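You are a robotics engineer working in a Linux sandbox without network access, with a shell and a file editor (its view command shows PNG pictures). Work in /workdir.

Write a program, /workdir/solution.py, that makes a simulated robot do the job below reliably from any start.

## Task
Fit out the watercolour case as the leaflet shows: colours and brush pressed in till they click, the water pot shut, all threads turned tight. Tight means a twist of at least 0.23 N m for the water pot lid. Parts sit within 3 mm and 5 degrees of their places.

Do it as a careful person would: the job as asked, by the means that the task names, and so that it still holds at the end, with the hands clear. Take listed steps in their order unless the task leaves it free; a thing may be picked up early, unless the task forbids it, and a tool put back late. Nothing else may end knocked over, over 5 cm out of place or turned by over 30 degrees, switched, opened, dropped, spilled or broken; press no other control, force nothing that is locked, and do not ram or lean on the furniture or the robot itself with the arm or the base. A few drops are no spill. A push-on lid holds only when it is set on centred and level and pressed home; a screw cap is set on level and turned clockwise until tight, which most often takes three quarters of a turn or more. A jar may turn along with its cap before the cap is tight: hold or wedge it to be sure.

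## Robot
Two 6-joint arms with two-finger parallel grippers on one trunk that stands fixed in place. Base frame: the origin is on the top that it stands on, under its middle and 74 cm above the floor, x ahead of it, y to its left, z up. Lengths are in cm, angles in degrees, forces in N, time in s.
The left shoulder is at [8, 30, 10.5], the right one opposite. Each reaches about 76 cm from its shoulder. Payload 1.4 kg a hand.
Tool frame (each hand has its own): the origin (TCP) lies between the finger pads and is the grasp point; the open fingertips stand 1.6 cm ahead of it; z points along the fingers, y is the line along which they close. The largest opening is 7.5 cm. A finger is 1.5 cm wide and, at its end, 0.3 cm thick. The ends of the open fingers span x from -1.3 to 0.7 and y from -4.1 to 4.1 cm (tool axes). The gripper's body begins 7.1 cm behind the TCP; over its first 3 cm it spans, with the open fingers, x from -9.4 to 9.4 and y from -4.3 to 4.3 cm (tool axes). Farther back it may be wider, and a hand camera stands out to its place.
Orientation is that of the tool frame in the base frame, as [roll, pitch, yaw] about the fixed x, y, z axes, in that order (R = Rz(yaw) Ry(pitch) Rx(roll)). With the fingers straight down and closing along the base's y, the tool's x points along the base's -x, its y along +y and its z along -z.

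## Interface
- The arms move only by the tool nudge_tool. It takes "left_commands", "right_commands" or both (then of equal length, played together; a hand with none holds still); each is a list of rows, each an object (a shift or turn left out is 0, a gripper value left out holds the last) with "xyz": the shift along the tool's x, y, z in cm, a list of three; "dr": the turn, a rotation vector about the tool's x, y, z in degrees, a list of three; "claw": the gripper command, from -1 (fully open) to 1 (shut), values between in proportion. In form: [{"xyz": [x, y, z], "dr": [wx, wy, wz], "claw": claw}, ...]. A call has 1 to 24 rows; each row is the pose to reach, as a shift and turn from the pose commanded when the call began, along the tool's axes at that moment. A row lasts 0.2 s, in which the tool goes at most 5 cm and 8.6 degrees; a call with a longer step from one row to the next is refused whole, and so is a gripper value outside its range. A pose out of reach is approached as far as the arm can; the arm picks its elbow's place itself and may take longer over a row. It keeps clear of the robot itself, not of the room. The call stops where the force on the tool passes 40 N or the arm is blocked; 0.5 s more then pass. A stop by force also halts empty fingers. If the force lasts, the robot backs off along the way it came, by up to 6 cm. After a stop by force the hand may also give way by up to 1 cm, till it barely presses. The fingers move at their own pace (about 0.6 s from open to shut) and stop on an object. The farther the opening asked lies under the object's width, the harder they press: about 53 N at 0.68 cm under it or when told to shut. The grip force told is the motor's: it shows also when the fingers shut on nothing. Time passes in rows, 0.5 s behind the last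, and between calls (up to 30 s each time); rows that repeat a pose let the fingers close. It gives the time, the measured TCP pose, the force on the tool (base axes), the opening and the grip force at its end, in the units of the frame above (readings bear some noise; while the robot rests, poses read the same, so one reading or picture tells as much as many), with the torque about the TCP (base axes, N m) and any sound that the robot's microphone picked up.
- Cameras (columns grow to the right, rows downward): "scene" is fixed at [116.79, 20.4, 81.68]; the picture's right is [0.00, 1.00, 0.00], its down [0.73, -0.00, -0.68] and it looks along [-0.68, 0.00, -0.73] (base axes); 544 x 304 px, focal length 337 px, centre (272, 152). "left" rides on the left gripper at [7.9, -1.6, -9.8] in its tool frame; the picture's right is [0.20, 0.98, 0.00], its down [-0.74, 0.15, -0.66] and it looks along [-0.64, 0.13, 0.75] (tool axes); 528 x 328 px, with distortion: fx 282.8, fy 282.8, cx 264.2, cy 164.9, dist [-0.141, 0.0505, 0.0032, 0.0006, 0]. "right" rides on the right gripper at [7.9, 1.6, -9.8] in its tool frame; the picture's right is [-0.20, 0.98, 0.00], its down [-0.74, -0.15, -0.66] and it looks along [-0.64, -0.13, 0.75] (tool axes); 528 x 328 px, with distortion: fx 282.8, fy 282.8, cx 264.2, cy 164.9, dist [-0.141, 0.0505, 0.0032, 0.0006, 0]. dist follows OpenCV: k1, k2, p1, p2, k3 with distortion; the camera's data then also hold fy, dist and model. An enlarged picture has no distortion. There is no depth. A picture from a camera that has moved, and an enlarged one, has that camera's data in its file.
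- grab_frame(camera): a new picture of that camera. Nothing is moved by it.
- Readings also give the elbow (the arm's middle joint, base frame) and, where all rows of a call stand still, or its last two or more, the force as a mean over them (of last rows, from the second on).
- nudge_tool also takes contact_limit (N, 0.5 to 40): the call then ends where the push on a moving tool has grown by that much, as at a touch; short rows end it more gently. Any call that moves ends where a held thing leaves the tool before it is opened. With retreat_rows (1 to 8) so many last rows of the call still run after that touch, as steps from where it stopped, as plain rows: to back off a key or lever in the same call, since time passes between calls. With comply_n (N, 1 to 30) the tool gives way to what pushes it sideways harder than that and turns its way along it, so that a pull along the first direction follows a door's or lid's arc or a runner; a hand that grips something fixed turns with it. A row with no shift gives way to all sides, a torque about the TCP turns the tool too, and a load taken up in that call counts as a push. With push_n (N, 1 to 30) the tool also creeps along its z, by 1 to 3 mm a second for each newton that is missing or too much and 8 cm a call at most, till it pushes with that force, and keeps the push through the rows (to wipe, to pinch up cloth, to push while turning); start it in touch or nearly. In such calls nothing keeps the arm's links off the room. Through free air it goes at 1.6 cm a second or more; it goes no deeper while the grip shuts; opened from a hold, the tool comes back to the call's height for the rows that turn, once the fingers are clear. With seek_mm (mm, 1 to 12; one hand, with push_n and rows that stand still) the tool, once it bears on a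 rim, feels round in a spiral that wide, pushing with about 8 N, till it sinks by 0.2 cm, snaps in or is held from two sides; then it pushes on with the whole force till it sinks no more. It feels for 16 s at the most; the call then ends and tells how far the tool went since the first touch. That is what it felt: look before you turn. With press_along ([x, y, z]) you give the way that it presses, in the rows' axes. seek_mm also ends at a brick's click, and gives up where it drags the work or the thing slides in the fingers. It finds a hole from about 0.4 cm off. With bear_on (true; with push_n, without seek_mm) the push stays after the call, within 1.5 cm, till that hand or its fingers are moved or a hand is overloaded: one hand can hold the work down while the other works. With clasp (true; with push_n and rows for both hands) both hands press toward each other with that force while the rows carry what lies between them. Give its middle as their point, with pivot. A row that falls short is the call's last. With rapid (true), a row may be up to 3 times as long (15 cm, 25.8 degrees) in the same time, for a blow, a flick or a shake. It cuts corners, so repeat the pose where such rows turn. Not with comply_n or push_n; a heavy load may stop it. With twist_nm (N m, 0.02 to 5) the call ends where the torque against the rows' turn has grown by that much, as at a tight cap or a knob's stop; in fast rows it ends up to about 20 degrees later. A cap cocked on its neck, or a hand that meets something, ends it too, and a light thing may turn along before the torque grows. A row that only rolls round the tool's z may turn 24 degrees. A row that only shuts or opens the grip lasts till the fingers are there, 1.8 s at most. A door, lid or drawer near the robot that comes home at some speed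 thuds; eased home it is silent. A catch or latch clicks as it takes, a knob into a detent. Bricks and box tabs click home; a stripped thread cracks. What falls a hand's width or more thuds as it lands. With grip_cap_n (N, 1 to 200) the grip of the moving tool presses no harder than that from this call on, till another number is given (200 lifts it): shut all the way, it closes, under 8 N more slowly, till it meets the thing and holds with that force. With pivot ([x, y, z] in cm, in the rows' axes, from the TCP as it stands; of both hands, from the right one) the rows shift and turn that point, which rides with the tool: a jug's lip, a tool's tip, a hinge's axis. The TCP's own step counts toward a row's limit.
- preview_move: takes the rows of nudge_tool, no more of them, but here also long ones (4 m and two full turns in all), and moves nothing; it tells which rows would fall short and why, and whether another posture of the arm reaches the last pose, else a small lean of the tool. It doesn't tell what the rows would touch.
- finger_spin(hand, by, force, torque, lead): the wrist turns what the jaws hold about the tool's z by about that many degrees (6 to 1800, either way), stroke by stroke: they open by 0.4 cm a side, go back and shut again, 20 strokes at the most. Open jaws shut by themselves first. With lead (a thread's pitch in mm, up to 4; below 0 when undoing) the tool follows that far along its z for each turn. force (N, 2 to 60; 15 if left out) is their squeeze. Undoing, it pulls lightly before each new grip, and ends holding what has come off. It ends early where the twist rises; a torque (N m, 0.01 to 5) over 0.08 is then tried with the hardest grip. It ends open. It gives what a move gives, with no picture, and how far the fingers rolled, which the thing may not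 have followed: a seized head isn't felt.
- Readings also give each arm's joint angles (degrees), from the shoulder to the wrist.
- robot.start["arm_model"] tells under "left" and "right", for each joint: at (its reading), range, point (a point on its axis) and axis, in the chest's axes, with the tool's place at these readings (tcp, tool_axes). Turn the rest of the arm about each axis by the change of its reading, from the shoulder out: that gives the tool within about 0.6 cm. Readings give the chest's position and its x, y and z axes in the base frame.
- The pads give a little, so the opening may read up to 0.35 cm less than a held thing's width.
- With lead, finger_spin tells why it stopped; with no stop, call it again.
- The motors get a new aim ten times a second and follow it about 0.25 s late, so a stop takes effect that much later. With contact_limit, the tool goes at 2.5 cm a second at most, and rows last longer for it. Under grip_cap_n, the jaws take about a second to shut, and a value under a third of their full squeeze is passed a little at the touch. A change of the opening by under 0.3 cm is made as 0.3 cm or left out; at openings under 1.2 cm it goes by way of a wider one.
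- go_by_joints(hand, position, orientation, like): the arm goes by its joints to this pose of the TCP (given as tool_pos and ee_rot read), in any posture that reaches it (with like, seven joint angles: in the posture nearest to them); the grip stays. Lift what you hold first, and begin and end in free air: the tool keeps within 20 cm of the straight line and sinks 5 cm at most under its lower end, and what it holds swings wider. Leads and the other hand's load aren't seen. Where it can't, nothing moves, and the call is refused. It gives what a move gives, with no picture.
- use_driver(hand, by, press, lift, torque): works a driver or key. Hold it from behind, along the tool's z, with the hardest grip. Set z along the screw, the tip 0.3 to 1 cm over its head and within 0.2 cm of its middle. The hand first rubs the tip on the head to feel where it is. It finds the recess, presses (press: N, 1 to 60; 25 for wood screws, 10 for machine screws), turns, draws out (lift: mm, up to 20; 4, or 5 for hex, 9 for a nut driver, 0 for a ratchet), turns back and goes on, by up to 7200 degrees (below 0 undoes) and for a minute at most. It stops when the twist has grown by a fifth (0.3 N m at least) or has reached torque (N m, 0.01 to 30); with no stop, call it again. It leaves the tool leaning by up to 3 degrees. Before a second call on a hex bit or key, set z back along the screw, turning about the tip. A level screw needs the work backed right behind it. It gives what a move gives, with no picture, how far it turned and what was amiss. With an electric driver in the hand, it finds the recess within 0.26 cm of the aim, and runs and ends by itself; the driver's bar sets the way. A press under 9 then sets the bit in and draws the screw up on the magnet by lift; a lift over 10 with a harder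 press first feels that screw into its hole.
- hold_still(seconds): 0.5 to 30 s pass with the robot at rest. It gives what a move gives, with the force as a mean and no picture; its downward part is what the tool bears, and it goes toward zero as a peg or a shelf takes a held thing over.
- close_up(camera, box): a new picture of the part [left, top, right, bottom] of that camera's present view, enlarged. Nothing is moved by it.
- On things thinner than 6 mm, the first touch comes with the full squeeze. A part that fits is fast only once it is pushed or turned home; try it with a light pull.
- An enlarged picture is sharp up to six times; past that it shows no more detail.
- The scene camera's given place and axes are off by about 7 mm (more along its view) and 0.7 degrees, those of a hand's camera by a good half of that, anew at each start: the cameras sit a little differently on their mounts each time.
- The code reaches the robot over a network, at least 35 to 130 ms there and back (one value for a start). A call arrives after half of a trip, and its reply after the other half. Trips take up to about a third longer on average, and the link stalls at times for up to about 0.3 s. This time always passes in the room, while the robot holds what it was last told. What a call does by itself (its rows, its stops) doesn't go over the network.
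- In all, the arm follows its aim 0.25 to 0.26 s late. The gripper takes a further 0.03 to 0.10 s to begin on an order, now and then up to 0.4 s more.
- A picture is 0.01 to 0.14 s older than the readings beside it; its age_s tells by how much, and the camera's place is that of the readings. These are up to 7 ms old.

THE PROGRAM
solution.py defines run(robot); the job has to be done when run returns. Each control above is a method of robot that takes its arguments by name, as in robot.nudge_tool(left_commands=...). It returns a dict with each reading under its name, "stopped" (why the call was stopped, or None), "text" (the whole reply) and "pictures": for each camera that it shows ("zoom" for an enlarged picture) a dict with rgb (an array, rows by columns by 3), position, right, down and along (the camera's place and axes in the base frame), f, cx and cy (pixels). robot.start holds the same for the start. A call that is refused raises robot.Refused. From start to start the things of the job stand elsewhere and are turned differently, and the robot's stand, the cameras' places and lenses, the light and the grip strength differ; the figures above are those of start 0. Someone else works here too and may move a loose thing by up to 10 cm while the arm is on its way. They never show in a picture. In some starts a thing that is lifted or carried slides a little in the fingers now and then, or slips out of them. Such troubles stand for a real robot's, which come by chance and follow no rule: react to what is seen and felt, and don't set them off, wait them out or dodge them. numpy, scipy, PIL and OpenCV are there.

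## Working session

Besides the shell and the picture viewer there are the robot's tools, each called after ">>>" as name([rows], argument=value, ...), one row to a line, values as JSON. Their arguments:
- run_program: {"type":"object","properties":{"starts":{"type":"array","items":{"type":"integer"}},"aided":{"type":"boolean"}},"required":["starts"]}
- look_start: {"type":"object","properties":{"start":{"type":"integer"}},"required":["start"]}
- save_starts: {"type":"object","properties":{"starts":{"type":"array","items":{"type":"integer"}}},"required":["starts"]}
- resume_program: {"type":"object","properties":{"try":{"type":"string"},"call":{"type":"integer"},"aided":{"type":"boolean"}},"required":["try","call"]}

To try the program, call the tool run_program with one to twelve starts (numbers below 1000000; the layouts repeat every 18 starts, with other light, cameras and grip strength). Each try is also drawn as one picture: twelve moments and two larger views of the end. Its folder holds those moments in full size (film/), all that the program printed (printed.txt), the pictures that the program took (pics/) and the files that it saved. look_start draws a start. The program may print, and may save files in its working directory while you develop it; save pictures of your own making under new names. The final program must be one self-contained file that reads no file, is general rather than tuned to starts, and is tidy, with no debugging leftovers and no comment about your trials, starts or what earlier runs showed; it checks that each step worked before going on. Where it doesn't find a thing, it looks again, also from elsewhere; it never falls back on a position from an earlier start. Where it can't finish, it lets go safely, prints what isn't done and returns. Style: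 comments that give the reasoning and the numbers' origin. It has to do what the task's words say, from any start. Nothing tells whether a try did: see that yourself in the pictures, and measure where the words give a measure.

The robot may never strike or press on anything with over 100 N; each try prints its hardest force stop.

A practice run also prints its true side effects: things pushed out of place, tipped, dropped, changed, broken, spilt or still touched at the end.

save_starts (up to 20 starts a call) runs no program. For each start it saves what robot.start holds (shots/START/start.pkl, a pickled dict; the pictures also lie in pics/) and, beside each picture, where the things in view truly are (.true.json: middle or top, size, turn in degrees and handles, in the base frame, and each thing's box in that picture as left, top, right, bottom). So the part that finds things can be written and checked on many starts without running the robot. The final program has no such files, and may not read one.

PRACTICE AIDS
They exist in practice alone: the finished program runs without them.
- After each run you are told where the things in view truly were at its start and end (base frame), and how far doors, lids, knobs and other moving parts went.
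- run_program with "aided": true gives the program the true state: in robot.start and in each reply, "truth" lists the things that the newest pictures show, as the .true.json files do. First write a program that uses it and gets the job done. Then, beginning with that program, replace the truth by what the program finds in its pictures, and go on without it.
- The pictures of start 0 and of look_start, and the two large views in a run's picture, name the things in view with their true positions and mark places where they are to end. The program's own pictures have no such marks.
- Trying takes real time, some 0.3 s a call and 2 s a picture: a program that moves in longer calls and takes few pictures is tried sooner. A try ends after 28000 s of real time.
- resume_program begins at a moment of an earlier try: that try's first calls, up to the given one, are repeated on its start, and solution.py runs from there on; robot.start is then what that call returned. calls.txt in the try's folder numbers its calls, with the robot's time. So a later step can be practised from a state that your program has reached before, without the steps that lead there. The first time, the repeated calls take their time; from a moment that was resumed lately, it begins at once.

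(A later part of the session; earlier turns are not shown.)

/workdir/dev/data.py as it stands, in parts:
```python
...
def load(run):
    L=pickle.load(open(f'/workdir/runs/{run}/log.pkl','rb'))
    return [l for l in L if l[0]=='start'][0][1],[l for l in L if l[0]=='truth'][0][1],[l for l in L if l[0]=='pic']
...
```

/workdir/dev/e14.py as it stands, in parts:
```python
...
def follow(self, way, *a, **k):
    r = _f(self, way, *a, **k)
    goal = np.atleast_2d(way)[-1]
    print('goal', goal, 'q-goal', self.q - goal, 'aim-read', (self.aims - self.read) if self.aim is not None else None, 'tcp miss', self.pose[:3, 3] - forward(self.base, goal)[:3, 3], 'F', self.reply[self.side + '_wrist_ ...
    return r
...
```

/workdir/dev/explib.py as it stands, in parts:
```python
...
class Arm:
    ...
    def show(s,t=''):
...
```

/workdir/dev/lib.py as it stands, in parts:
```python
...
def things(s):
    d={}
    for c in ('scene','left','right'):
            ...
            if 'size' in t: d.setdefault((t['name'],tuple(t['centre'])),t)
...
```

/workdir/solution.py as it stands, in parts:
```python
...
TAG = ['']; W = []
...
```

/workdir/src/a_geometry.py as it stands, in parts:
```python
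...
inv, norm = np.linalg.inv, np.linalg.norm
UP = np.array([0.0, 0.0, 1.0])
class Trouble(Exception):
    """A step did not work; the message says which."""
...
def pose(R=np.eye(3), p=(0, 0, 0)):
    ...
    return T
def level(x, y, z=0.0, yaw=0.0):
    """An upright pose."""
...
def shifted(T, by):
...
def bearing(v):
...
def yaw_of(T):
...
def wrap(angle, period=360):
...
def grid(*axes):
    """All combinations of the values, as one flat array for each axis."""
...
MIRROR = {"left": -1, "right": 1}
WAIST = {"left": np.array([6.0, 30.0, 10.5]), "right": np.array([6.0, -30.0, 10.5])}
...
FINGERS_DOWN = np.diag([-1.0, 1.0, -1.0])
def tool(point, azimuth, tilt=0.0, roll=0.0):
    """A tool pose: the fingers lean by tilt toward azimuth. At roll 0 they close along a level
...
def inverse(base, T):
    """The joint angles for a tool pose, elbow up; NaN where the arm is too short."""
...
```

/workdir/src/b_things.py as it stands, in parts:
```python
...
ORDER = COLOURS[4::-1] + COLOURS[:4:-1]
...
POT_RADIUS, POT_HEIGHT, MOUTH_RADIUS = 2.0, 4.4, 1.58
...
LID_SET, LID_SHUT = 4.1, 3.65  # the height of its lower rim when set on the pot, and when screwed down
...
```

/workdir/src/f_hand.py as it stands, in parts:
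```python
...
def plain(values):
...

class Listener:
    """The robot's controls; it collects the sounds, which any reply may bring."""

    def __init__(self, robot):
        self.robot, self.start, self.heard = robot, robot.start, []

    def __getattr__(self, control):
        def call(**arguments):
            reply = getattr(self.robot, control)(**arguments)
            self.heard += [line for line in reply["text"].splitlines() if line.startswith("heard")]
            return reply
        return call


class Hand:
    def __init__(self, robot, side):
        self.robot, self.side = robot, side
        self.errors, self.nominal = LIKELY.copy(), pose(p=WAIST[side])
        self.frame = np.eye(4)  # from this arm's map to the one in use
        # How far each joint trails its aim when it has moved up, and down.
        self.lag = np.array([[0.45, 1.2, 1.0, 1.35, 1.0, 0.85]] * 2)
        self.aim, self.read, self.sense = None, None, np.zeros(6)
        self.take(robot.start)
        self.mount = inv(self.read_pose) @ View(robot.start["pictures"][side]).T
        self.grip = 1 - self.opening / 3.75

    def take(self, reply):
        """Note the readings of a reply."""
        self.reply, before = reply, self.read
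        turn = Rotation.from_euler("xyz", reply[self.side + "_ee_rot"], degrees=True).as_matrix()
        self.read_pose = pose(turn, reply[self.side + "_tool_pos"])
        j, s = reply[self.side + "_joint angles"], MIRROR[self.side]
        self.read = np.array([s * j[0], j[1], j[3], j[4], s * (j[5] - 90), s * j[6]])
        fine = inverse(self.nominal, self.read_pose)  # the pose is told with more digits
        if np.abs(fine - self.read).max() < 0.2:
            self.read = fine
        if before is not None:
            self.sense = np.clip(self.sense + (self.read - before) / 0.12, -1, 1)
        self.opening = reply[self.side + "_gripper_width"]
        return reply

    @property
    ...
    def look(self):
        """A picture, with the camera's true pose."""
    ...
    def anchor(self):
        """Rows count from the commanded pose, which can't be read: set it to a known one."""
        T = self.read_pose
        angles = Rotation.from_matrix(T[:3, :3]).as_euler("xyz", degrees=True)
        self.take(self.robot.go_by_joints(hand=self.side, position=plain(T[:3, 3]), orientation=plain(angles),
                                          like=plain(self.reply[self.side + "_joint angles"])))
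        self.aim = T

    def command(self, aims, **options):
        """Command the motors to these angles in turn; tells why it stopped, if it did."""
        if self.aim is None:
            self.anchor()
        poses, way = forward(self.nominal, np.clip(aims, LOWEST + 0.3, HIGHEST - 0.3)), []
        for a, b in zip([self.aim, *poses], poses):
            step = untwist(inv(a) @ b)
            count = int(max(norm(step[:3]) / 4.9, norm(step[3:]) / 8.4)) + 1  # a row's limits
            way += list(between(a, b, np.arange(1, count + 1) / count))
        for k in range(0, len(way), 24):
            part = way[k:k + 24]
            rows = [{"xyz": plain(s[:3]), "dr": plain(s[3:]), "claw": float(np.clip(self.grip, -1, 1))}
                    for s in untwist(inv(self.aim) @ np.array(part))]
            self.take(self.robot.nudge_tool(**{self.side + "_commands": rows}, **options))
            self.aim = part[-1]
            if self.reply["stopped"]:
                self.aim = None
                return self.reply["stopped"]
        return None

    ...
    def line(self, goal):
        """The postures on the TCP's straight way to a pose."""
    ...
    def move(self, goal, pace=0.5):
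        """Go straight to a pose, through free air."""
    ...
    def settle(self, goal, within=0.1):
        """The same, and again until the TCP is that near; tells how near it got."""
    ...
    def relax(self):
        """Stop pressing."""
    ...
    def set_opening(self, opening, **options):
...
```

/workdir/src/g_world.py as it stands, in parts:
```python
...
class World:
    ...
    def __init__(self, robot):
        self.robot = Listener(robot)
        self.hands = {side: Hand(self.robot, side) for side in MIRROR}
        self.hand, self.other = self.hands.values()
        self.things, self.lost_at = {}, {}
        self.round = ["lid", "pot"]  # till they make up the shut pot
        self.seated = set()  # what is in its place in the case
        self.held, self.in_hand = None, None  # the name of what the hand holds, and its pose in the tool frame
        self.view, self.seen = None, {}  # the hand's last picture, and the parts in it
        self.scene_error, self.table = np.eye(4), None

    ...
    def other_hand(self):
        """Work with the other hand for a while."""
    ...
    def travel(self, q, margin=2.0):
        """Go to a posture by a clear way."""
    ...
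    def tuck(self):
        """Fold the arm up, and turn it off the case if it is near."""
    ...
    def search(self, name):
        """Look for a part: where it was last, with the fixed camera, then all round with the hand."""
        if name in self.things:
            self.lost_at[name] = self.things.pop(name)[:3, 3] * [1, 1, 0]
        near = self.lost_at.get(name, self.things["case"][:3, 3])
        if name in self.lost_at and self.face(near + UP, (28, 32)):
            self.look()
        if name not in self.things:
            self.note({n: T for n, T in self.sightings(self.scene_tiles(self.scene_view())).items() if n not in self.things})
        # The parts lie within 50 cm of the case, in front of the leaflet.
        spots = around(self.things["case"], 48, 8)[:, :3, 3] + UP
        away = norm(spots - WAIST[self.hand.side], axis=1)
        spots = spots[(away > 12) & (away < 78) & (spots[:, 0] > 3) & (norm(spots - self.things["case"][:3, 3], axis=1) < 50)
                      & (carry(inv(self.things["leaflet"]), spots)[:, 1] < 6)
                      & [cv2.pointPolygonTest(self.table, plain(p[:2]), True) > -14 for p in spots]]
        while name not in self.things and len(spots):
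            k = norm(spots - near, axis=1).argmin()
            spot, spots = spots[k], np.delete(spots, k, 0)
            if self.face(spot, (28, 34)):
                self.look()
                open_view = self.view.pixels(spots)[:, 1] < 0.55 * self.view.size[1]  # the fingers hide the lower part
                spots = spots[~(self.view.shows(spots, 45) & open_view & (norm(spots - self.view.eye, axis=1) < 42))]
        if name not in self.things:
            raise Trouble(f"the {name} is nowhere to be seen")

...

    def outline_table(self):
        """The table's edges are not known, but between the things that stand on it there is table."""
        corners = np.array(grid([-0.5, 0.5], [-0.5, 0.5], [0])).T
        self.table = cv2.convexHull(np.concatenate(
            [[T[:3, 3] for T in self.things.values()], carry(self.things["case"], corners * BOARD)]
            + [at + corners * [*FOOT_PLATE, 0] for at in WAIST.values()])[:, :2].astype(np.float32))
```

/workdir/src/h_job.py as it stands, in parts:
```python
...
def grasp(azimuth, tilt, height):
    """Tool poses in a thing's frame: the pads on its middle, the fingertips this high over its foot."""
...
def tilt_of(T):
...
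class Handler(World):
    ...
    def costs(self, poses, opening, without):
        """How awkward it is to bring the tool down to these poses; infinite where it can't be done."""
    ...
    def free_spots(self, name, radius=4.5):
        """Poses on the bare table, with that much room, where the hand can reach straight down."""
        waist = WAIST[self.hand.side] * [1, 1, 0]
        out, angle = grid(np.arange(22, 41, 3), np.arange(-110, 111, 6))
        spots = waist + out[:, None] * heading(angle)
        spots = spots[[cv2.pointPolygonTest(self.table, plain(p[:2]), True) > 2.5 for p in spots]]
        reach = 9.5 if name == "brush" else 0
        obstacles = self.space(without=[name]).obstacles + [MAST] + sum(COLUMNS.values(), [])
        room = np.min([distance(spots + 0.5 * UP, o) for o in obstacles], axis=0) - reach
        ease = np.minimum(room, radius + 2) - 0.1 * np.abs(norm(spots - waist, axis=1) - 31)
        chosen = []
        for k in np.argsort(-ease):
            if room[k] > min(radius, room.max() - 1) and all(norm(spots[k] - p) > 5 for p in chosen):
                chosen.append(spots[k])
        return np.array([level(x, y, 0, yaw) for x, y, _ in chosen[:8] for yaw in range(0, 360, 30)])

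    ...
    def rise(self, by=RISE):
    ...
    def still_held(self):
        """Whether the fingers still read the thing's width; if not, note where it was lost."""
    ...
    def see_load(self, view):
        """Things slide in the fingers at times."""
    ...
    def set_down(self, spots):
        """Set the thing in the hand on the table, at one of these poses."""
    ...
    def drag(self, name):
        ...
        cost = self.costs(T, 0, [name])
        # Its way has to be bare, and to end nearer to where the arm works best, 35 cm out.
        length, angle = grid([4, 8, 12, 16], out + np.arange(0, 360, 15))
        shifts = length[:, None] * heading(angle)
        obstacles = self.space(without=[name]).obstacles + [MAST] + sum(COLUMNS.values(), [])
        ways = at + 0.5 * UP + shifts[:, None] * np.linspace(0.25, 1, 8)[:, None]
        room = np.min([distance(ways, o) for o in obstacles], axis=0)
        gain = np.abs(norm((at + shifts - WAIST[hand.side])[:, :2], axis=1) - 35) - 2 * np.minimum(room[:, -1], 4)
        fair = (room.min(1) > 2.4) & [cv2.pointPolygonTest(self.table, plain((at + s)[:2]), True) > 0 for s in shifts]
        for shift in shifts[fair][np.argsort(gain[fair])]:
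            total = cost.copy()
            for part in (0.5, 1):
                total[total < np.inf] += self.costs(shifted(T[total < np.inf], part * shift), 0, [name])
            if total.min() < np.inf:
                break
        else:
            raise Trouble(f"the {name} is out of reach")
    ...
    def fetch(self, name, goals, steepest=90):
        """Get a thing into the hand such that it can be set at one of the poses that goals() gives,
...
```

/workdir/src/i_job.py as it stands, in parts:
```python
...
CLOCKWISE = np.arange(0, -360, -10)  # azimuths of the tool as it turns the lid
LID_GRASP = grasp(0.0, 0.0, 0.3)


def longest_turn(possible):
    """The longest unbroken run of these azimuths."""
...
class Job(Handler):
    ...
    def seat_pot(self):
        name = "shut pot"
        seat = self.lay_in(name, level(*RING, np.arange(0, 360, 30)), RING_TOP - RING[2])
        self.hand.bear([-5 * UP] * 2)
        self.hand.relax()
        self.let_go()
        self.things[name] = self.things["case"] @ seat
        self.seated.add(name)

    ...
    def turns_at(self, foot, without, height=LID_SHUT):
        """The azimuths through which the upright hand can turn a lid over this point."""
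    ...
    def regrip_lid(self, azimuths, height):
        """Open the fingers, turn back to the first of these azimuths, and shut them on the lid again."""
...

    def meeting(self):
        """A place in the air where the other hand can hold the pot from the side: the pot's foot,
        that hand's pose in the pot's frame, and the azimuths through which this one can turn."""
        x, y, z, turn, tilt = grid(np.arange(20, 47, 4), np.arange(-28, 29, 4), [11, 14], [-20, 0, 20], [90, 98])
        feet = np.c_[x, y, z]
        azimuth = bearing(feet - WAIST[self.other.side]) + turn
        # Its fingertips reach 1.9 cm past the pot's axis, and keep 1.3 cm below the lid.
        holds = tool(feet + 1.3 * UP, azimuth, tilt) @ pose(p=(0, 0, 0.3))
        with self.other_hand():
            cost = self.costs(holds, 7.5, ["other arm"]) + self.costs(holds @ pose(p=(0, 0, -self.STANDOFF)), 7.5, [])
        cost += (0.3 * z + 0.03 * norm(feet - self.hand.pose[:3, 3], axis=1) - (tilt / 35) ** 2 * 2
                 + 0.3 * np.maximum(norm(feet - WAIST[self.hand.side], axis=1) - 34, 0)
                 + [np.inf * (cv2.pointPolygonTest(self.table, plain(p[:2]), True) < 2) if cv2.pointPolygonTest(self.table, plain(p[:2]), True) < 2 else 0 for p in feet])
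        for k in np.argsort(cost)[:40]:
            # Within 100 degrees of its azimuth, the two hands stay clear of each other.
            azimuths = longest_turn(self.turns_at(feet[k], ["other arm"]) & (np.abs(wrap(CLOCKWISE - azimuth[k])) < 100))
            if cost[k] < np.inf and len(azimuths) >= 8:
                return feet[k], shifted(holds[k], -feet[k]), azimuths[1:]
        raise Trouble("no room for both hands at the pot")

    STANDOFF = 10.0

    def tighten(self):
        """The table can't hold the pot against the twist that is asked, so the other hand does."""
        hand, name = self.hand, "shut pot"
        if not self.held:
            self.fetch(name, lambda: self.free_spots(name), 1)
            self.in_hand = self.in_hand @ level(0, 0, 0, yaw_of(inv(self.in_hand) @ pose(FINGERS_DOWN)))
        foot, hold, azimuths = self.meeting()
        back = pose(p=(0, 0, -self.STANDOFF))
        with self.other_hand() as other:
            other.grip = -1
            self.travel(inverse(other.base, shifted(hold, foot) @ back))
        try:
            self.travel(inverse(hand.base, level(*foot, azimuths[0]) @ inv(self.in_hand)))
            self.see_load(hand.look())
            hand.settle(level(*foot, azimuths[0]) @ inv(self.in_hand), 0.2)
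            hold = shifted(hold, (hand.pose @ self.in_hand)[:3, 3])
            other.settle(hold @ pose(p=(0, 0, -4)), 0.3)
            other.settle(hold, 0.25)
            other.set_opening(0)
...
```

>>> resume_program(try="025_start21", call=93, aided=true)

```text
start 21: the program ran to its end; ended at 156 s after 24 calls; force stops 0; side effects: none; picture: runs/026_start21/film.png
truly, at the start (base frame, cm): watercolour case middle [43.7, -32.4, 1.5], turned -38.0 degrees; water pot middle [61.6, -29.9, 2.2], turned -56.0 degrees; watercolour block middle [25.0, -39.3, 0.8], turned -52.0 degrees; watercolour block middle [14.2, -17.4, 0.8], turned -64.0 degrees; watercolour block middle [26.5, -5.3, 0.8], turned -68.0 degrees; watercolour block middle [60.6, -47.8, 0.8], turned -29.0 degrees; watercolour block middle [36.5, -8.6, 0.8], turned -70.0 degrees; watercolour block middle [73.4, -51.2, 0.8], turned -77.0 degrees; watercolour block middle [23.8, -16.4, 0.8], turned -47.0 degrees; watercolour block middle [31.5, -17.1, 0.8], turned -44.0 degrees; watercolour block middle [42.7, -50.0, 0.8], turned -93.0 degrees; watercolour block middle [21.5, -23.2, 0.8], turned -63.0 degrees; water pot lid middle [65.2, -57.7, 0.7], turned 155.0 degrees; travel brush middle [52.7, -18.3, 1.8], turned -19.0 degrees; etching press drive gear middle [44.0, 36.9, 7.0], turned to 0.0 degrees (shut 0.0, open 360.0); watercolour leaflet middle [62.2, -4.5, 13.3], turned -45.0 degrees
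truly, at the end (base frame, cm): watercolour case middle [44.3, -38.2, 1.5], turned -39.0 degrees; water pot middle [30.0, -44.8, 2.2], turned -146.0 degrees; watercolour block middle [25.0, -39.3, 0.8], turned -52.0 degrees; watercolour block middle [14.2, -17.4, 0.8], turned -64.0 degrees; watercolour block middle [26.5, -5.3, 0.8], turned -68.0 degrees; watercolour block middle [60.6, -47.8, 0.8], turned -29.0 degrees; watercolour block middle [36.5, -8.6, 0.8], turned -70.0 degrees; watercolour block middle [73.4, -51.2, 0.8], turned -77.0 degrees; watercolour block middle [23.8, -16.4, 0.8], turned -47.0 degrees; watercolour block middle [31.5, -17.1, 0.8], turned -44.0 degrees; watercolour block middle [42.7, -50.0, 0.8], turned -93.0 degrees; watercolour block middle [21.5, -23.2, 0.8], turned -63.0 degrees; water pot lid middle [65.2, -57.7, 0.7], turned 155.0 degrees; travel brush middle [52.7, -18.3, 1.8], turned -19.0 degrees; brush rest middle [52.1, -18.1, 0.9], turned -19.0 degrees; etching press drive gear middle [44.0, 36.9, 7.0], turned to 0.0 degrees (shut 0.0, open 360.0)
truly, parts that move: etching press drive gear turns from 0 (shut) to 360 (open) degrees: 0 at the start, 0 to 0 on the way, 0 at the end; etching press roller turns from 0 (shut) to 360 (open) degrees: 0 at the start, 0 to 0 on the way, 0 at the end
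6.01  31.67   4.1    3.78] q-goal [-0.09  0.34  0.59  0.08 -0.05  0.07] aim-read [-0.01 -2.84  1.34 -0.34  0.14 -0.03] tcp miss [-0.28  0.04 -0.78] F [11.6, -5.9, 0.2] []
goal [-24.43  57.9   46.01  31.67   4.1    3.78] q-goal [ 0.   -0.82  0.49  0.1  -0.04  0.05] aim-read [ 0.53 -1.68 -1.97 -0.4   0.24  0.07] tcp miss [-0.11  0.07  0.52] F [2.5, -1.1, -1.4] []
goal [-24.43  57.9   46.01  31.67   4.1    3.78] q-goal [ 0.01 -0.8   0.69 -1.08 -0.06  0.07] aim-read [ 0.08  1.9  -2.41 -0.73  0.14 -0.01] tcp miss [ 0.21 -0.06  0.65] F [-6.9, 2.4, -0.6] []
-- 1
goal [-24.42  54.18  52.94  28.46   4.11   3.79] q-goal [ 0.02 -0.82  2.5  -0.88 -0.05  0.04] aim-read [ 0.1  -1.44 -0.83 -0.68  0.32  0.06] tcp miss [-0.49  0.26 -0.63] F [9.5, -4.8, 0.5] []
goal [-24.42  54.18  52.94  28.46   4.11   3.79] q-goal [ 0.05 -0.71 -0.26 -0.32 -0.05  0.06] aim-read [ 0.1   2.06 -1.71  1.73  0.22  0.  ] tcp miss [ 0.28 -0.06  1.01] F [-9.2, 4.4, -1.3] []
goal [-24.42  54.18  52.94  28.46   4.11   3.79] q-goal [ 0.07 -0.23  2.3   0.52 -0.05  0.04] aim-read [ 0.05  1.83 -0.63  1.04  0.2   0.07] tcp miss [-0.91  0.52 -1.42] F [-2.0, 1.2, 1.1] []
goal [-24.42  54.18  52.94  28.46   4.11   3.79] q-goal [ 0.07 -0.41  0.06 -0.95 -0.06  0.05] aim-read [-0.02  2.01 -1.9  -0.61  0.15  0.03] tcp miss [ 0.36 -0.06  0.63] F [-8.4, 3.5, 0.0] []
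-- 2
goal [-24.4   50.96  58.84  25.79   4.12   3.8 ] q-goal [ 0.07  0.41  0.45  0.26 -0.05  0.01] aim-read [ 0.13 -2.66  1.22 -1.57  0.36  0.11] tcp miss [-0.25  0.21 -0.79] F [9.3, -4.1, 0.8] []
goal [-24.4   50.96  58.84  25.79   4.12   3.8 ] q-goal [ 0.04 -0.13  0.18 -0.46 -0.08  0.05] aim-read [-0.05 -2.33 -2.05 -0.98  0.09 -0.01] tcp miss [0.12 0.02 0.12] F [-1.2, -0.5, -2.4] []
-- 3
goal [-24.37  45.35  68.83  21.41   4.14   3.82] q-goal [-0.02 -0.23  1.02 -0.09  0.1   0.02] aim-read [-0.01 -2.16  0.43 -1.12  1.15  0.08] tcp miss [-0.37  0.11 -0.43] F [9.5, -3.9, -0.4] []
goal [-24.37  45.35  68.83  21.41   4.14   3.82] q-goal [-0.06 -0.35  0.06  0.23 -0.02  0.  ] aim-read [ 0.02  2.15 -2.02  1.34 -0.89  0.11] tcp miss [-0.09 -0.02  0.25] F [-7.5, 3.5, -0.7] []
goal [-24.37  45.35  68.83  21.41   4.14   3.82] q-goal [-0.09  0.08  0.15  0.09 -0.08  0.02] aim-read [ 0.06  1.9  -0.57 -1.25 -0.07  0.05] tcp miss [-0.12 -0.01 -0.2 ] F [-2.4, 1.4, 1.4] []
goal [-24.37  45.35  68.83  21.41   4.14   3.82] q-goal [ 0.07  0.04 -0.   -0.16  0.22  0.02] aim-read [ 0.45 -0.17 -1.98 -1.05  0.98  0.08] tcp miss [ 0.05 -0.01  0.  ] F [-2.5, 1.1, -1.5] []
-- 5
```

```bash
cd /workdir && cat runs/026*/printed.txt | cut -c1-230
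```

```text
[array([[ -0.61,   0.5 ,   0.61,  64.17],
       [  0.35,   0.87,  -0.35, -57.41],
       [ -0.71,   0.  ,  -0.71,   1.74],
       [  0.  ,   0.  ,   0.  ,   1.  ]])] [[0.53 1.1  1.48 1.39 1.25 1.17]
 [0.41 2.   1.67 1.57 1.05 0.88]]
45.0
goal [-24.46  62.19  41.48  31.91   4.08   3.76] q-goal [ 0.04  1.09 -0.74  0.84  0.06  0.11] aim-read [ 0.2  -3.09  2.22 -2.41  1.19  1.05] tcp miss [-0.15  0.11 -0.88] F [11.9, -5.0, 0.8] []
goal [-24.46  62.19  41.48  31.91   4.08   3.76] q-goal [ 0.07  0.57  0.5  -0.09  0.1   0.07] aim-read [ 0.08 -2.82  1.23 -1.73  0.21 -0.96] tcp miss [-0.18  0.14 -0.93] F [7.7, -3.7, -0.3] []
goal [-24.46  62.19  41.48  31.91   4.08   3.76] q-goal [ 0.04  0.11 -0.38 -0.02 -0.27  0.1 ] aim-read [ 0.06 -2.61 -1.29  1.41 -0.78 -0.04] tcp miss [0.17 0.07 0.14] F [0.0, 0.7, -3.4] []
goal [-24.46  62.19  41.48  31.91   4.08   3.76] q-goal [ 0.03  0.11 -0.39  0.16 -0.05  0.03] aim-read [ 0.   -2.61  1.87 -0.35  1.27 -0.95] tcp miss [0.08 0.02 0.1 ] F [10.2, -4.0, -0.4] []
--
goal [-24.43  57.9   46.01  31.67   4.1    3.78] q-goal [-0.04  0.61 -1.01  0.07 -0.03  0.04] aim-read [-0.04 -3.11  2.69 -1.84  0.36  0.02] tcp miss [ 0.23 -0.14  0.02] F [11.5, -5.6, 0.8] []
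goal [-24.43  57.9   46.01  31.67   4.1    3.78] q-goal [-0.09  0.34  0.59  0.08 -0.05  0.07] aim-read [-0.01 -2.84  1.34 -0.34  0.14 -0.03] tcp miss [-0.28  0.04 -0.78] F [11.6, -5.9, 0.2] []
goal [-24.43  57.9   46.01  31.67   4.1    3.78] q-goal [ 0.   -0.82  0.49  0.1  -0.04  0.05] aim-read [ 0.53 -1.68 -1.97 -0.4   0.24  0.07] tcp miss [-0.11  0.07  0.52] F [2.5, -1.1, -1.4] []
goal [-24.43  57.9   46.01  31.67   4.1    3.78] q-goal [ 0.01 -0.8   0.69 -1.08 -0.06  0.07] aim-read [ 0.08  1.9  -2.41 -0.73  0.14 -0.01] tcp miss [ 0.21 -0.06  0.65] F [-6.9, 2.4, -0.6] []
-- 1
goal [-24.42  54.18  52.94  28.46   4.11   3.79] q-goal [ 0.02 -0.82  2.5  -0.88 -0.05  0.04] aim-read [ 0.1  -1.44 -0.83 -0.68  0.32  0.06] tcp miss [-0.49  0.26 -0.63] F [9.5, -4.8, 0.5] []
goal [-24.42  54.18  52.94  28.46   4.11   3.79] q-goal [ 0.05 -0.71 -0.26 -0.32 -0.05  0.06] aim-read [ 0.1   2.06 -1.71  1.73  0.22  0.  ] tcp miss [ 0.28 -0.06  1.01] F [-9.2, 4.4, -1.3] []
goal [-24.42  54.18  52.94  28.46   4.11   3.79] q-goal [ 0.07 -0.23  2.3   0.52 -0.05  0.04] aim-read [ 0.05  1.83 -0.63  1.04  0.2   0.07] tcp miss [-0.91  0.52 -1.42] F [-2.0, 1.2, 1.1] []
goal [-24.42  54.18  52.94  28.46   4.11   3.79] q-goal [ 0.07 -0.41  0.06 -0.95 -0.06  0.05] aim-read [-0.02  2.01 -1.9  -0.61  0.15  0.03] tcp miss [ 0.36 -0.06  0.63] F [-8.4, 3.5, 0.0] []
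-- 2
goal [-24.4   50.96  58.84  25.79   4.12   3.8 ] q-goal [ 0.07  0.41  0.45  0.26 -0.05  0.01] aim-read [ 0.13 -2.66  1.22 -1.57  0.36  0.11] tcp miss [-0.25  0.21 -0.79] F [9.3, -4.1, 0.8] []
goal [-24.4   50.96  58.84  25.79   4.12   3.8 ] q-goal [ 0.04 -0.13  0.18 -0.46 -0.08  0.05] aim-read [-0.05 -2.33 -2.05 -0.98  0.09 -0.01] tcp miss [0.12 0.02 0.12] F [-1.2, -0.5, -2.4] []
-- 3
goal [-24.37  45.35  68.83  21.41   4.14   3.82] q-goal [-0.02 -0.23  1.02 -0.09  0.1   0.02] aim-read [-0.01 -2.16  0.43 -1.12  1.15  0.08] tcp miss [-0.37  0.11 -0.43] F [9.5, -3.9, -0.4] []
goal [-24.37  45.35  68.83  21.41   4.14   3.82] q-goal [-0.06 -0.35  0.06  0.23 -0.02  0.  ] aim-read [ 0.02  2.15 -2.02  1.34 -0.89  0.11] tcp miss [-0.09 -0.02  0.25] F [-7.5, 3.5, -0.7] []
goal [-24.37  45.35  68.83  21.41   4.14   3.82] q-goal [-0.09  0.08  0.15  0.09 -0.08  0.02] aim-read [ 0.06  1.9  -0.57 -1.25 -0.07  0.05] tcp miss [-0.12 -0.01 -0.2 ] F [-2.4, 1.4, 1.4] []
goal [-24.37  45.35  68.83  21.41   4.14   3.82] q-goal [ 0.07  0.04 -0.   -0.16  0.22  0.02] aim-read [ 0.45 -0.17 -1.98 -1.05  0.98  0.08] tcp miss [ 0.05 -0.01  0.  ] F [-2.5, 1.1, -1.5] []
-- 5
```

```bash
cd /workdir && cat > tmp/edit1.py <<'E'
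from dev.ed import *
cut('f_hand','class Listener:','class Hand:','''class Link:
    """The robot's controls. Any reply may bring sounds, and brings the readings of both hands."""

    def __init__(self, robot):
        self.robot, self.start, self.heard, self.hands = robot, robot.start, [], []

    def __getattr__(self, control):
        def call(**arguments):
            try:
                reply = getattr(self.robot, control)(**arguments)
            except self.robot.Refused as refusal:
                raise Trouble(f"the robot refused: {refusal}")
            self.heard += [line for line in reply["text"].splitlines() if line.startswith("heard")]
            for hand in self.hands:
                if hand.side + "_joint angles" in reply:
                    hand.take(reply)
            return reply
        return call


''')
sub('f_hand','''        self.take(robot.start)
''','''        self.take(robot.start)
        robot.hands.append(self)
''')
sub('f_hand','''        self.opening = reply[self.side + "_gripper_width"]
        return reply
''','''        self.opening = reply[self.side + "_gripper_width"]
''')
sub('f_hand','''        self.take(self.robot.go_by_joints(hand=self.side, position=plain(T[:3, 3]), orientation=plain(angles),
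                                          like=plain(self.reply[self.side + "_joint angles"])))''','''        self.robot.go_by_joints(hand=self.side, position=plain(T[:3, 3]), orientation=plain(angles),
                                like=plain(self.reply[self.side + "_joint angles"]))''')
sub('f_hand','''            self.take(self.robot.nudge_tool(**{self.side + "_commands": rows}, **options))
            self.aim = part[-1]
            if self.reply["stopped"]:
                self.aim = None
                return self.reply["stopped"]''','''            stopped = self.robot.nudge_tool(**{self.side + "_commands": rows}, **options)["stopped"]
            self.aim = None if stopped else part[-1]
            if stopped:
                return stopped''')
sub('g_world','Listener(robot)','Link(robot)')
cut('i_job','    def meeting(self):',None,'''    def meeting(self):
        """A place in the air where the other hand can hold the pot from the side: the pot's foot,
        that hand's pose relative to it, and the azimuths through which this one can turn."""
        x, y, z, turn, tilt = grid(np.arange(20, 47, 4), np.arange(-28, 29, 4), [11, 14], [-20, 0, 20], [90, 98])
        feet = np.c_[x, y, z]
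        azimuth = bearing(feet - WAIST[self.other.side]) + turn
        # Its fingertips reach 1.9 cm past the pot's axis, and keep 1.3 cm below the lid.
        holds = tool(feet + 1.3 * UP, azimuth, tilt) @ pose(p=(0, 0, 0.3))
        with self.other_hand():
            cost = self.costs(holds, 7.5, ["other arm"]) + self.costs(holds @ STAND_OFF, 7.5, [])
        cost += (0.3 * z + 0.03 * norm(feet - self.hand.pose[:3, 3], axis=1) - (tilt / 35) ** 2 * 2
                 + 0.3 * np.maximum(norm(feet - WAIST[self.hand.side], axis=1) - 34, 0))
        cost[self.over_table(feet) < 2] = np.inf
        for k in np.argsort(cost)[:40]:
            # Within 100 degrees of its azimuth, the two hands stay clear of each other.
            azimuths = longest_turn(self.turns_at(feet[k], ["other arm"]) & (np.abs(wrap(CLOCKWISE - azimuth[k])) < 100))
            if cost[k] < np.inf and len(azimuths) >= 9:
                return feet[k], shifted(holds[k], -feet[k]), azimuths[1:]
        raise Trouble("no room for both hands at the pot")

    def tighten(self):
        """The table can't hold the pot against the twist that is asked, so the other hand does."""
        hand, name = self.hand, "shut pot"
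        if not self.held:
            self.fetch(name, lambda: self.free_spots(name), 1)
            self.in_hand = self.in_hand @ level(0, 0, 0, yaw_of(inv(self.in_hand) @ pose(FINGERS_DOWN)))
        foot, hold, azimuths = self.meeting()
        with self.other_hand() as other:
            other.grip = -1
            self.travel(inverse(other.base, shifted(hold, foot) @ STAND_OFF))
        try:
            self.travel(inverse(hand.base, level(*foot, azimuths[0]) @ inv(self.in_hand)))
            self.see_load(hand.look())
            # A turn in free air shows how much of the twist that is read is the wrist's own friction.
            hand.move(level(*foot, azimuths[1]) @ inv(self.in_hand))
            friction = hand.reply[hand.side + "_moment"][2]
            hold = shifted(hold, (hand.pose @ self.in_hand)[:3, 3])
            other.settle(hold @ pose(p=(0, 0, -4)), 0.3)
            other.settle(hold, 0.25)
            other.set_opening(0)
            DEBUG(self, ('gripped', friction))
            if not -0.45 < other.opening - 2 * POT_RADIUS < 0.25:
                raise Trouble("the other hand missed the pot")
            for stroke in range(8):
                if stroke:
                    self.regrip_lid(azimuths[1:], foot[2] + LID_SHUT)
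                pot = hand.pose @ self.in_hand
                # The twist grows by about 0.07 N m in each of these steps.
                for angle in np.arange(5, azimuths[1] - azimuths[-1] + 1, 5):
                    if hand.follow(inverse(hand.base, pot @ level(0, 0, 0, -angle) @ inv(self.in_hand))):
                        raise Trouble("tightening was stopped: " + hand.reply["stopped"])
                    self.twist = hand.reply[hand.side + "_moment"][2] - friction
                    DEBUG(self, angle)
                    if self.twist >= TIGHT:
                        break
                hand.relax()
                if self.twist >= TIGHT:
                    return
            raise Trouble("the lid doesn't get tight")
        finally:
            with self.other_hand():
                other.set_opening(7.5)
                other.move(other.pose @ STAND_OFF if norm(other.pose[:3, 3] - foot) < 8 else other.pose)
                self.tuck()

    # ---------------------------------------------------------------- the whole

    def recover(self):
        """Get the hand clear after a step has failed."""
        self.robot.hold_still(seconds=0.5)
        self.hand.aim = None
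        self.still_held()
        if self.hand.pose[2, 3] < 8:
            self.rise()

    def attempt(self, step, *arguments):
        """Do a step, and again if it fails; tells whether it worked."""
        for _ in range(4):
            try:
                step(*arguments)
                return True
            except Trouble as trouble:
                print(f"{step.__name__}: {trouble}")
                with contextlib.suppress(Trouble):
                    self.recover()
        return False

    def clear_off(self):
        if self.held:
            self.set_down(self.free_spots(self.held))
        self.tuck()


def run(robot):
    job = Job(robot)
    if not job.attempt(job.survey):
        print("Not done: the case was not found, so nothing is fitted.")
        return
    for name in ORDER + ["brush"]:
        job.attempt(job.click_in, name)
    if job.attempt(job.ready_other_hand) and job.attempt(job.screw_lid) and job.attempt(job.tighten):
        job.attempt(job.seat_pot)
    job.attempt(job.clear_off)
    undone = [name for name in ORDER + ["brush", "shut pot"] if name not in job.seated]
    print("Not in place: " + ", ".join(undone) if undone else "All parts are in place.")


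def DEBUG(*a): pass
''')
sub('i_job','''LID_GRASP = grasp(0.0, 0.0, 0.3)
''','''LID_GRASP = grasp(0.0, 0.0, 0.3)
STAND_OFF = pose(p=(0, 0, -10))  # where the second hand waits, from its hold on the pot
TIGHT = 0.36  # N m: the 0.23 that is asked, and three times the scatter of the reading
''')
sub('i_job','''        name = "shut pot"
        seat = self.lay_in''','''        name = "shut pot"
        if self.held:  # it hangs askew after the twisting; the table squares it
            self.set_down(self.free_spots(name))
        seat = self.lay_in''')
sub('g_world','''& [cv2.pointPolygonTest(self.table, plain(p[:2]), True) > -14 for p in spots]]''','''& (self.over_table(spots) > -14)]''')
sub('g_world','''    def outline_table(self):''','''    def over_table(self, points):
        """How far points lie inside the known part of the table."""
        return np.array([cv2.pointPolygonTest(self.table, plain(p[:2]), True) for p in points])

    def outline_table(self):''')
sub('h_job','spots[[cv2.pointPolygonTest(self.table, plain(p[:2]), True) > 2.5 for p in spots]]','spots[self.over_table(spots) > 2.5]')
sub('h_job','[cv2.pointPolygonTest(self.table, plain((at + s)[:2]), True) > 0 for s in shifts]','(self.over_table(at + shifts) > 0)')
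E
./py tmp/edit1.py
cat > dev/log.py <<'E'


import pickle, time, traceback
np.set_printoptions(precision=2, suppress=True, linewidth=170)
LOG = []; MOVES = []; TAG = ['']; W = []
def save(): pickle.dump(LOG, open('log.pkl', 'wb')); pickle.dump(MOVES, open('moves.pkl', 'wb'))
def pack(v): return dict(rgb=v.rgb.astype(np.uint8),right=v.T[:3,0],down=v.T[:3,1],along=v.T[:3,2],position=v.eye,f=v.f[0],fy=v.f[1],cx=v.centre[0]+.5,cy=v.centre[1]+.5,dist=v.dist)
_look = Hand.look
def _logged(self):
    v = _look(self); w = W and W[0]
    LOG.append(('pic', pack(v), self.pose, self.opening, TAG[0], dict(w.things) if W else None, W and w.in_hand, W and set(w.seated), W and w.held, self.reply['t'], LAST[0])); return v
Hand.look = _logged
LAST = [None]; CALLS = [0]
_ga = Link.__getattr__
def _getattr(self, control):
    f = _ga(self, control)
    def call(**k):
        CALLS[0] += 1
        r = f(**k)
        if 'truth' in r: LAST[0] = r['truth']
        if r['stopped']: print('  STOP', CALLS[0], r.get('t'), r['stopped'])
        for l in r['text'].splitlines():
            if l.startswith('heard') and 'snap' not in l: print('  ', CALLS[0], r.get('t'), l)
        return r
    return call
Link.__getattr__ = _getattr
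_follow = Hand.follow
def _lfollow(self, way, pace=1.0, press=0.0, **k):
    before = self.read; sense0 = self.sense; r = _follow(self, way, pace, press, **k)
    import sys
    if self.aim is not None: MOVES.append(dict(side=self.side, before=before, read=self.read, aims=self.aims, miss=self.miss, sense=self.sense, sense0=sense0, pace=pace, press=press, by=sys._getframe(1).f_code.co_name, t=self.reply['t'], lag=self.lag.copy(), held=W and W[0].held))
    return r
Hand.follow = _lfollow
def keep(w, name='state.pkl'):
    d = {k: v for k, v in vars(w).items() if k not in ('robot', 'hands', 'hand', 'other', 'view')}
    d['side'] = w.hand.side; d['HANDS'] = {s: {k: getattr(h, k) for k in ('errors', 'lag', 'mount', 'frame', 'grip', 'sense')} for s, h in w.hands.items()}
    pickle.dump(d, open(name, 'wb'))
def revive(robot, path):
    r = robot.hold_still(seconds=0.5)
    robot.start = {**r, 'pictures': {s: robot.grab_frame(camera=s)['pictures'][s] for s in MIRROR}}
    w = Job(robot); d = pickle.load(open(path, 'rb')); side = d.pop('side')
    w.hand, w.other = sorted(w.hands.values(), key=lambda h: h.side != side)
    for s, v in d.pop('HANDS').items(): vars(w.hands[s]).update(v)
    vars(w).update(d)
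    return w
_init = Job.__init__
def _linit(self, robot): _init(self, robot); W[:] = [self]
Job.__init__ = _linit
def traced(cls, name, show=lambda *a, **k: ''):
    f = getattr(cls, name)
    def g(self, *a, **k):
        print('  .', CALLS[0], '%.0f' % self.hand.reply['t'], name, show(self, *a, **k)); return f(self, *a, **k)
    g.__name__ = name; setattr(cls, name, g)
traced(Job, 'search', lambda s, n: n); traced(Job, 'drag', lambda s, n: n); traced(Job, 'set_down', lambda s, n: s.held); traced(Job, 'press_on_top'); traced(Job, 'look_at_case')
traced(Job, 'pick', lambda s, n, G, w: (n, 'r %.0f tilt %.0f w %.1f' % (norm(s.things[n][:2, 3] - WAIST[s.hand.side][:2]), tilt_of(s.things[n] @ G), w)))
_attempt = Job.attempt
def _lattempt(self, step, *a):
    TAG[0] = a[0] if a else step.__name__
    keep(self, 'state_%04d.pkl' % CALLS[0]); t0 = time.process_time()
    print('==', CALLS[0], '%.0f' % self.hand.reply['t'], step.__name__, *a)
    return _attempt(self, step, *a)
Job.attempt = _lattempt
_run = run
def run(robot):
    try: _run(robot)
    finally: keep(W[0]); save(); print('calls', CALLS[0], 'cpu %.0f' % time.process_time())
def DEBUG(w, tag):
    h = w.hand
    print('  ', tag, w.other.opening, 'Mz', h.reply[h.side + '_moment'][2], h.reply[w.other.side + '_moment'][2], 'F', h.reply[h.side + '_wrist_force'])
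E
./mk dev/log.py
```

```text
(no output)
```

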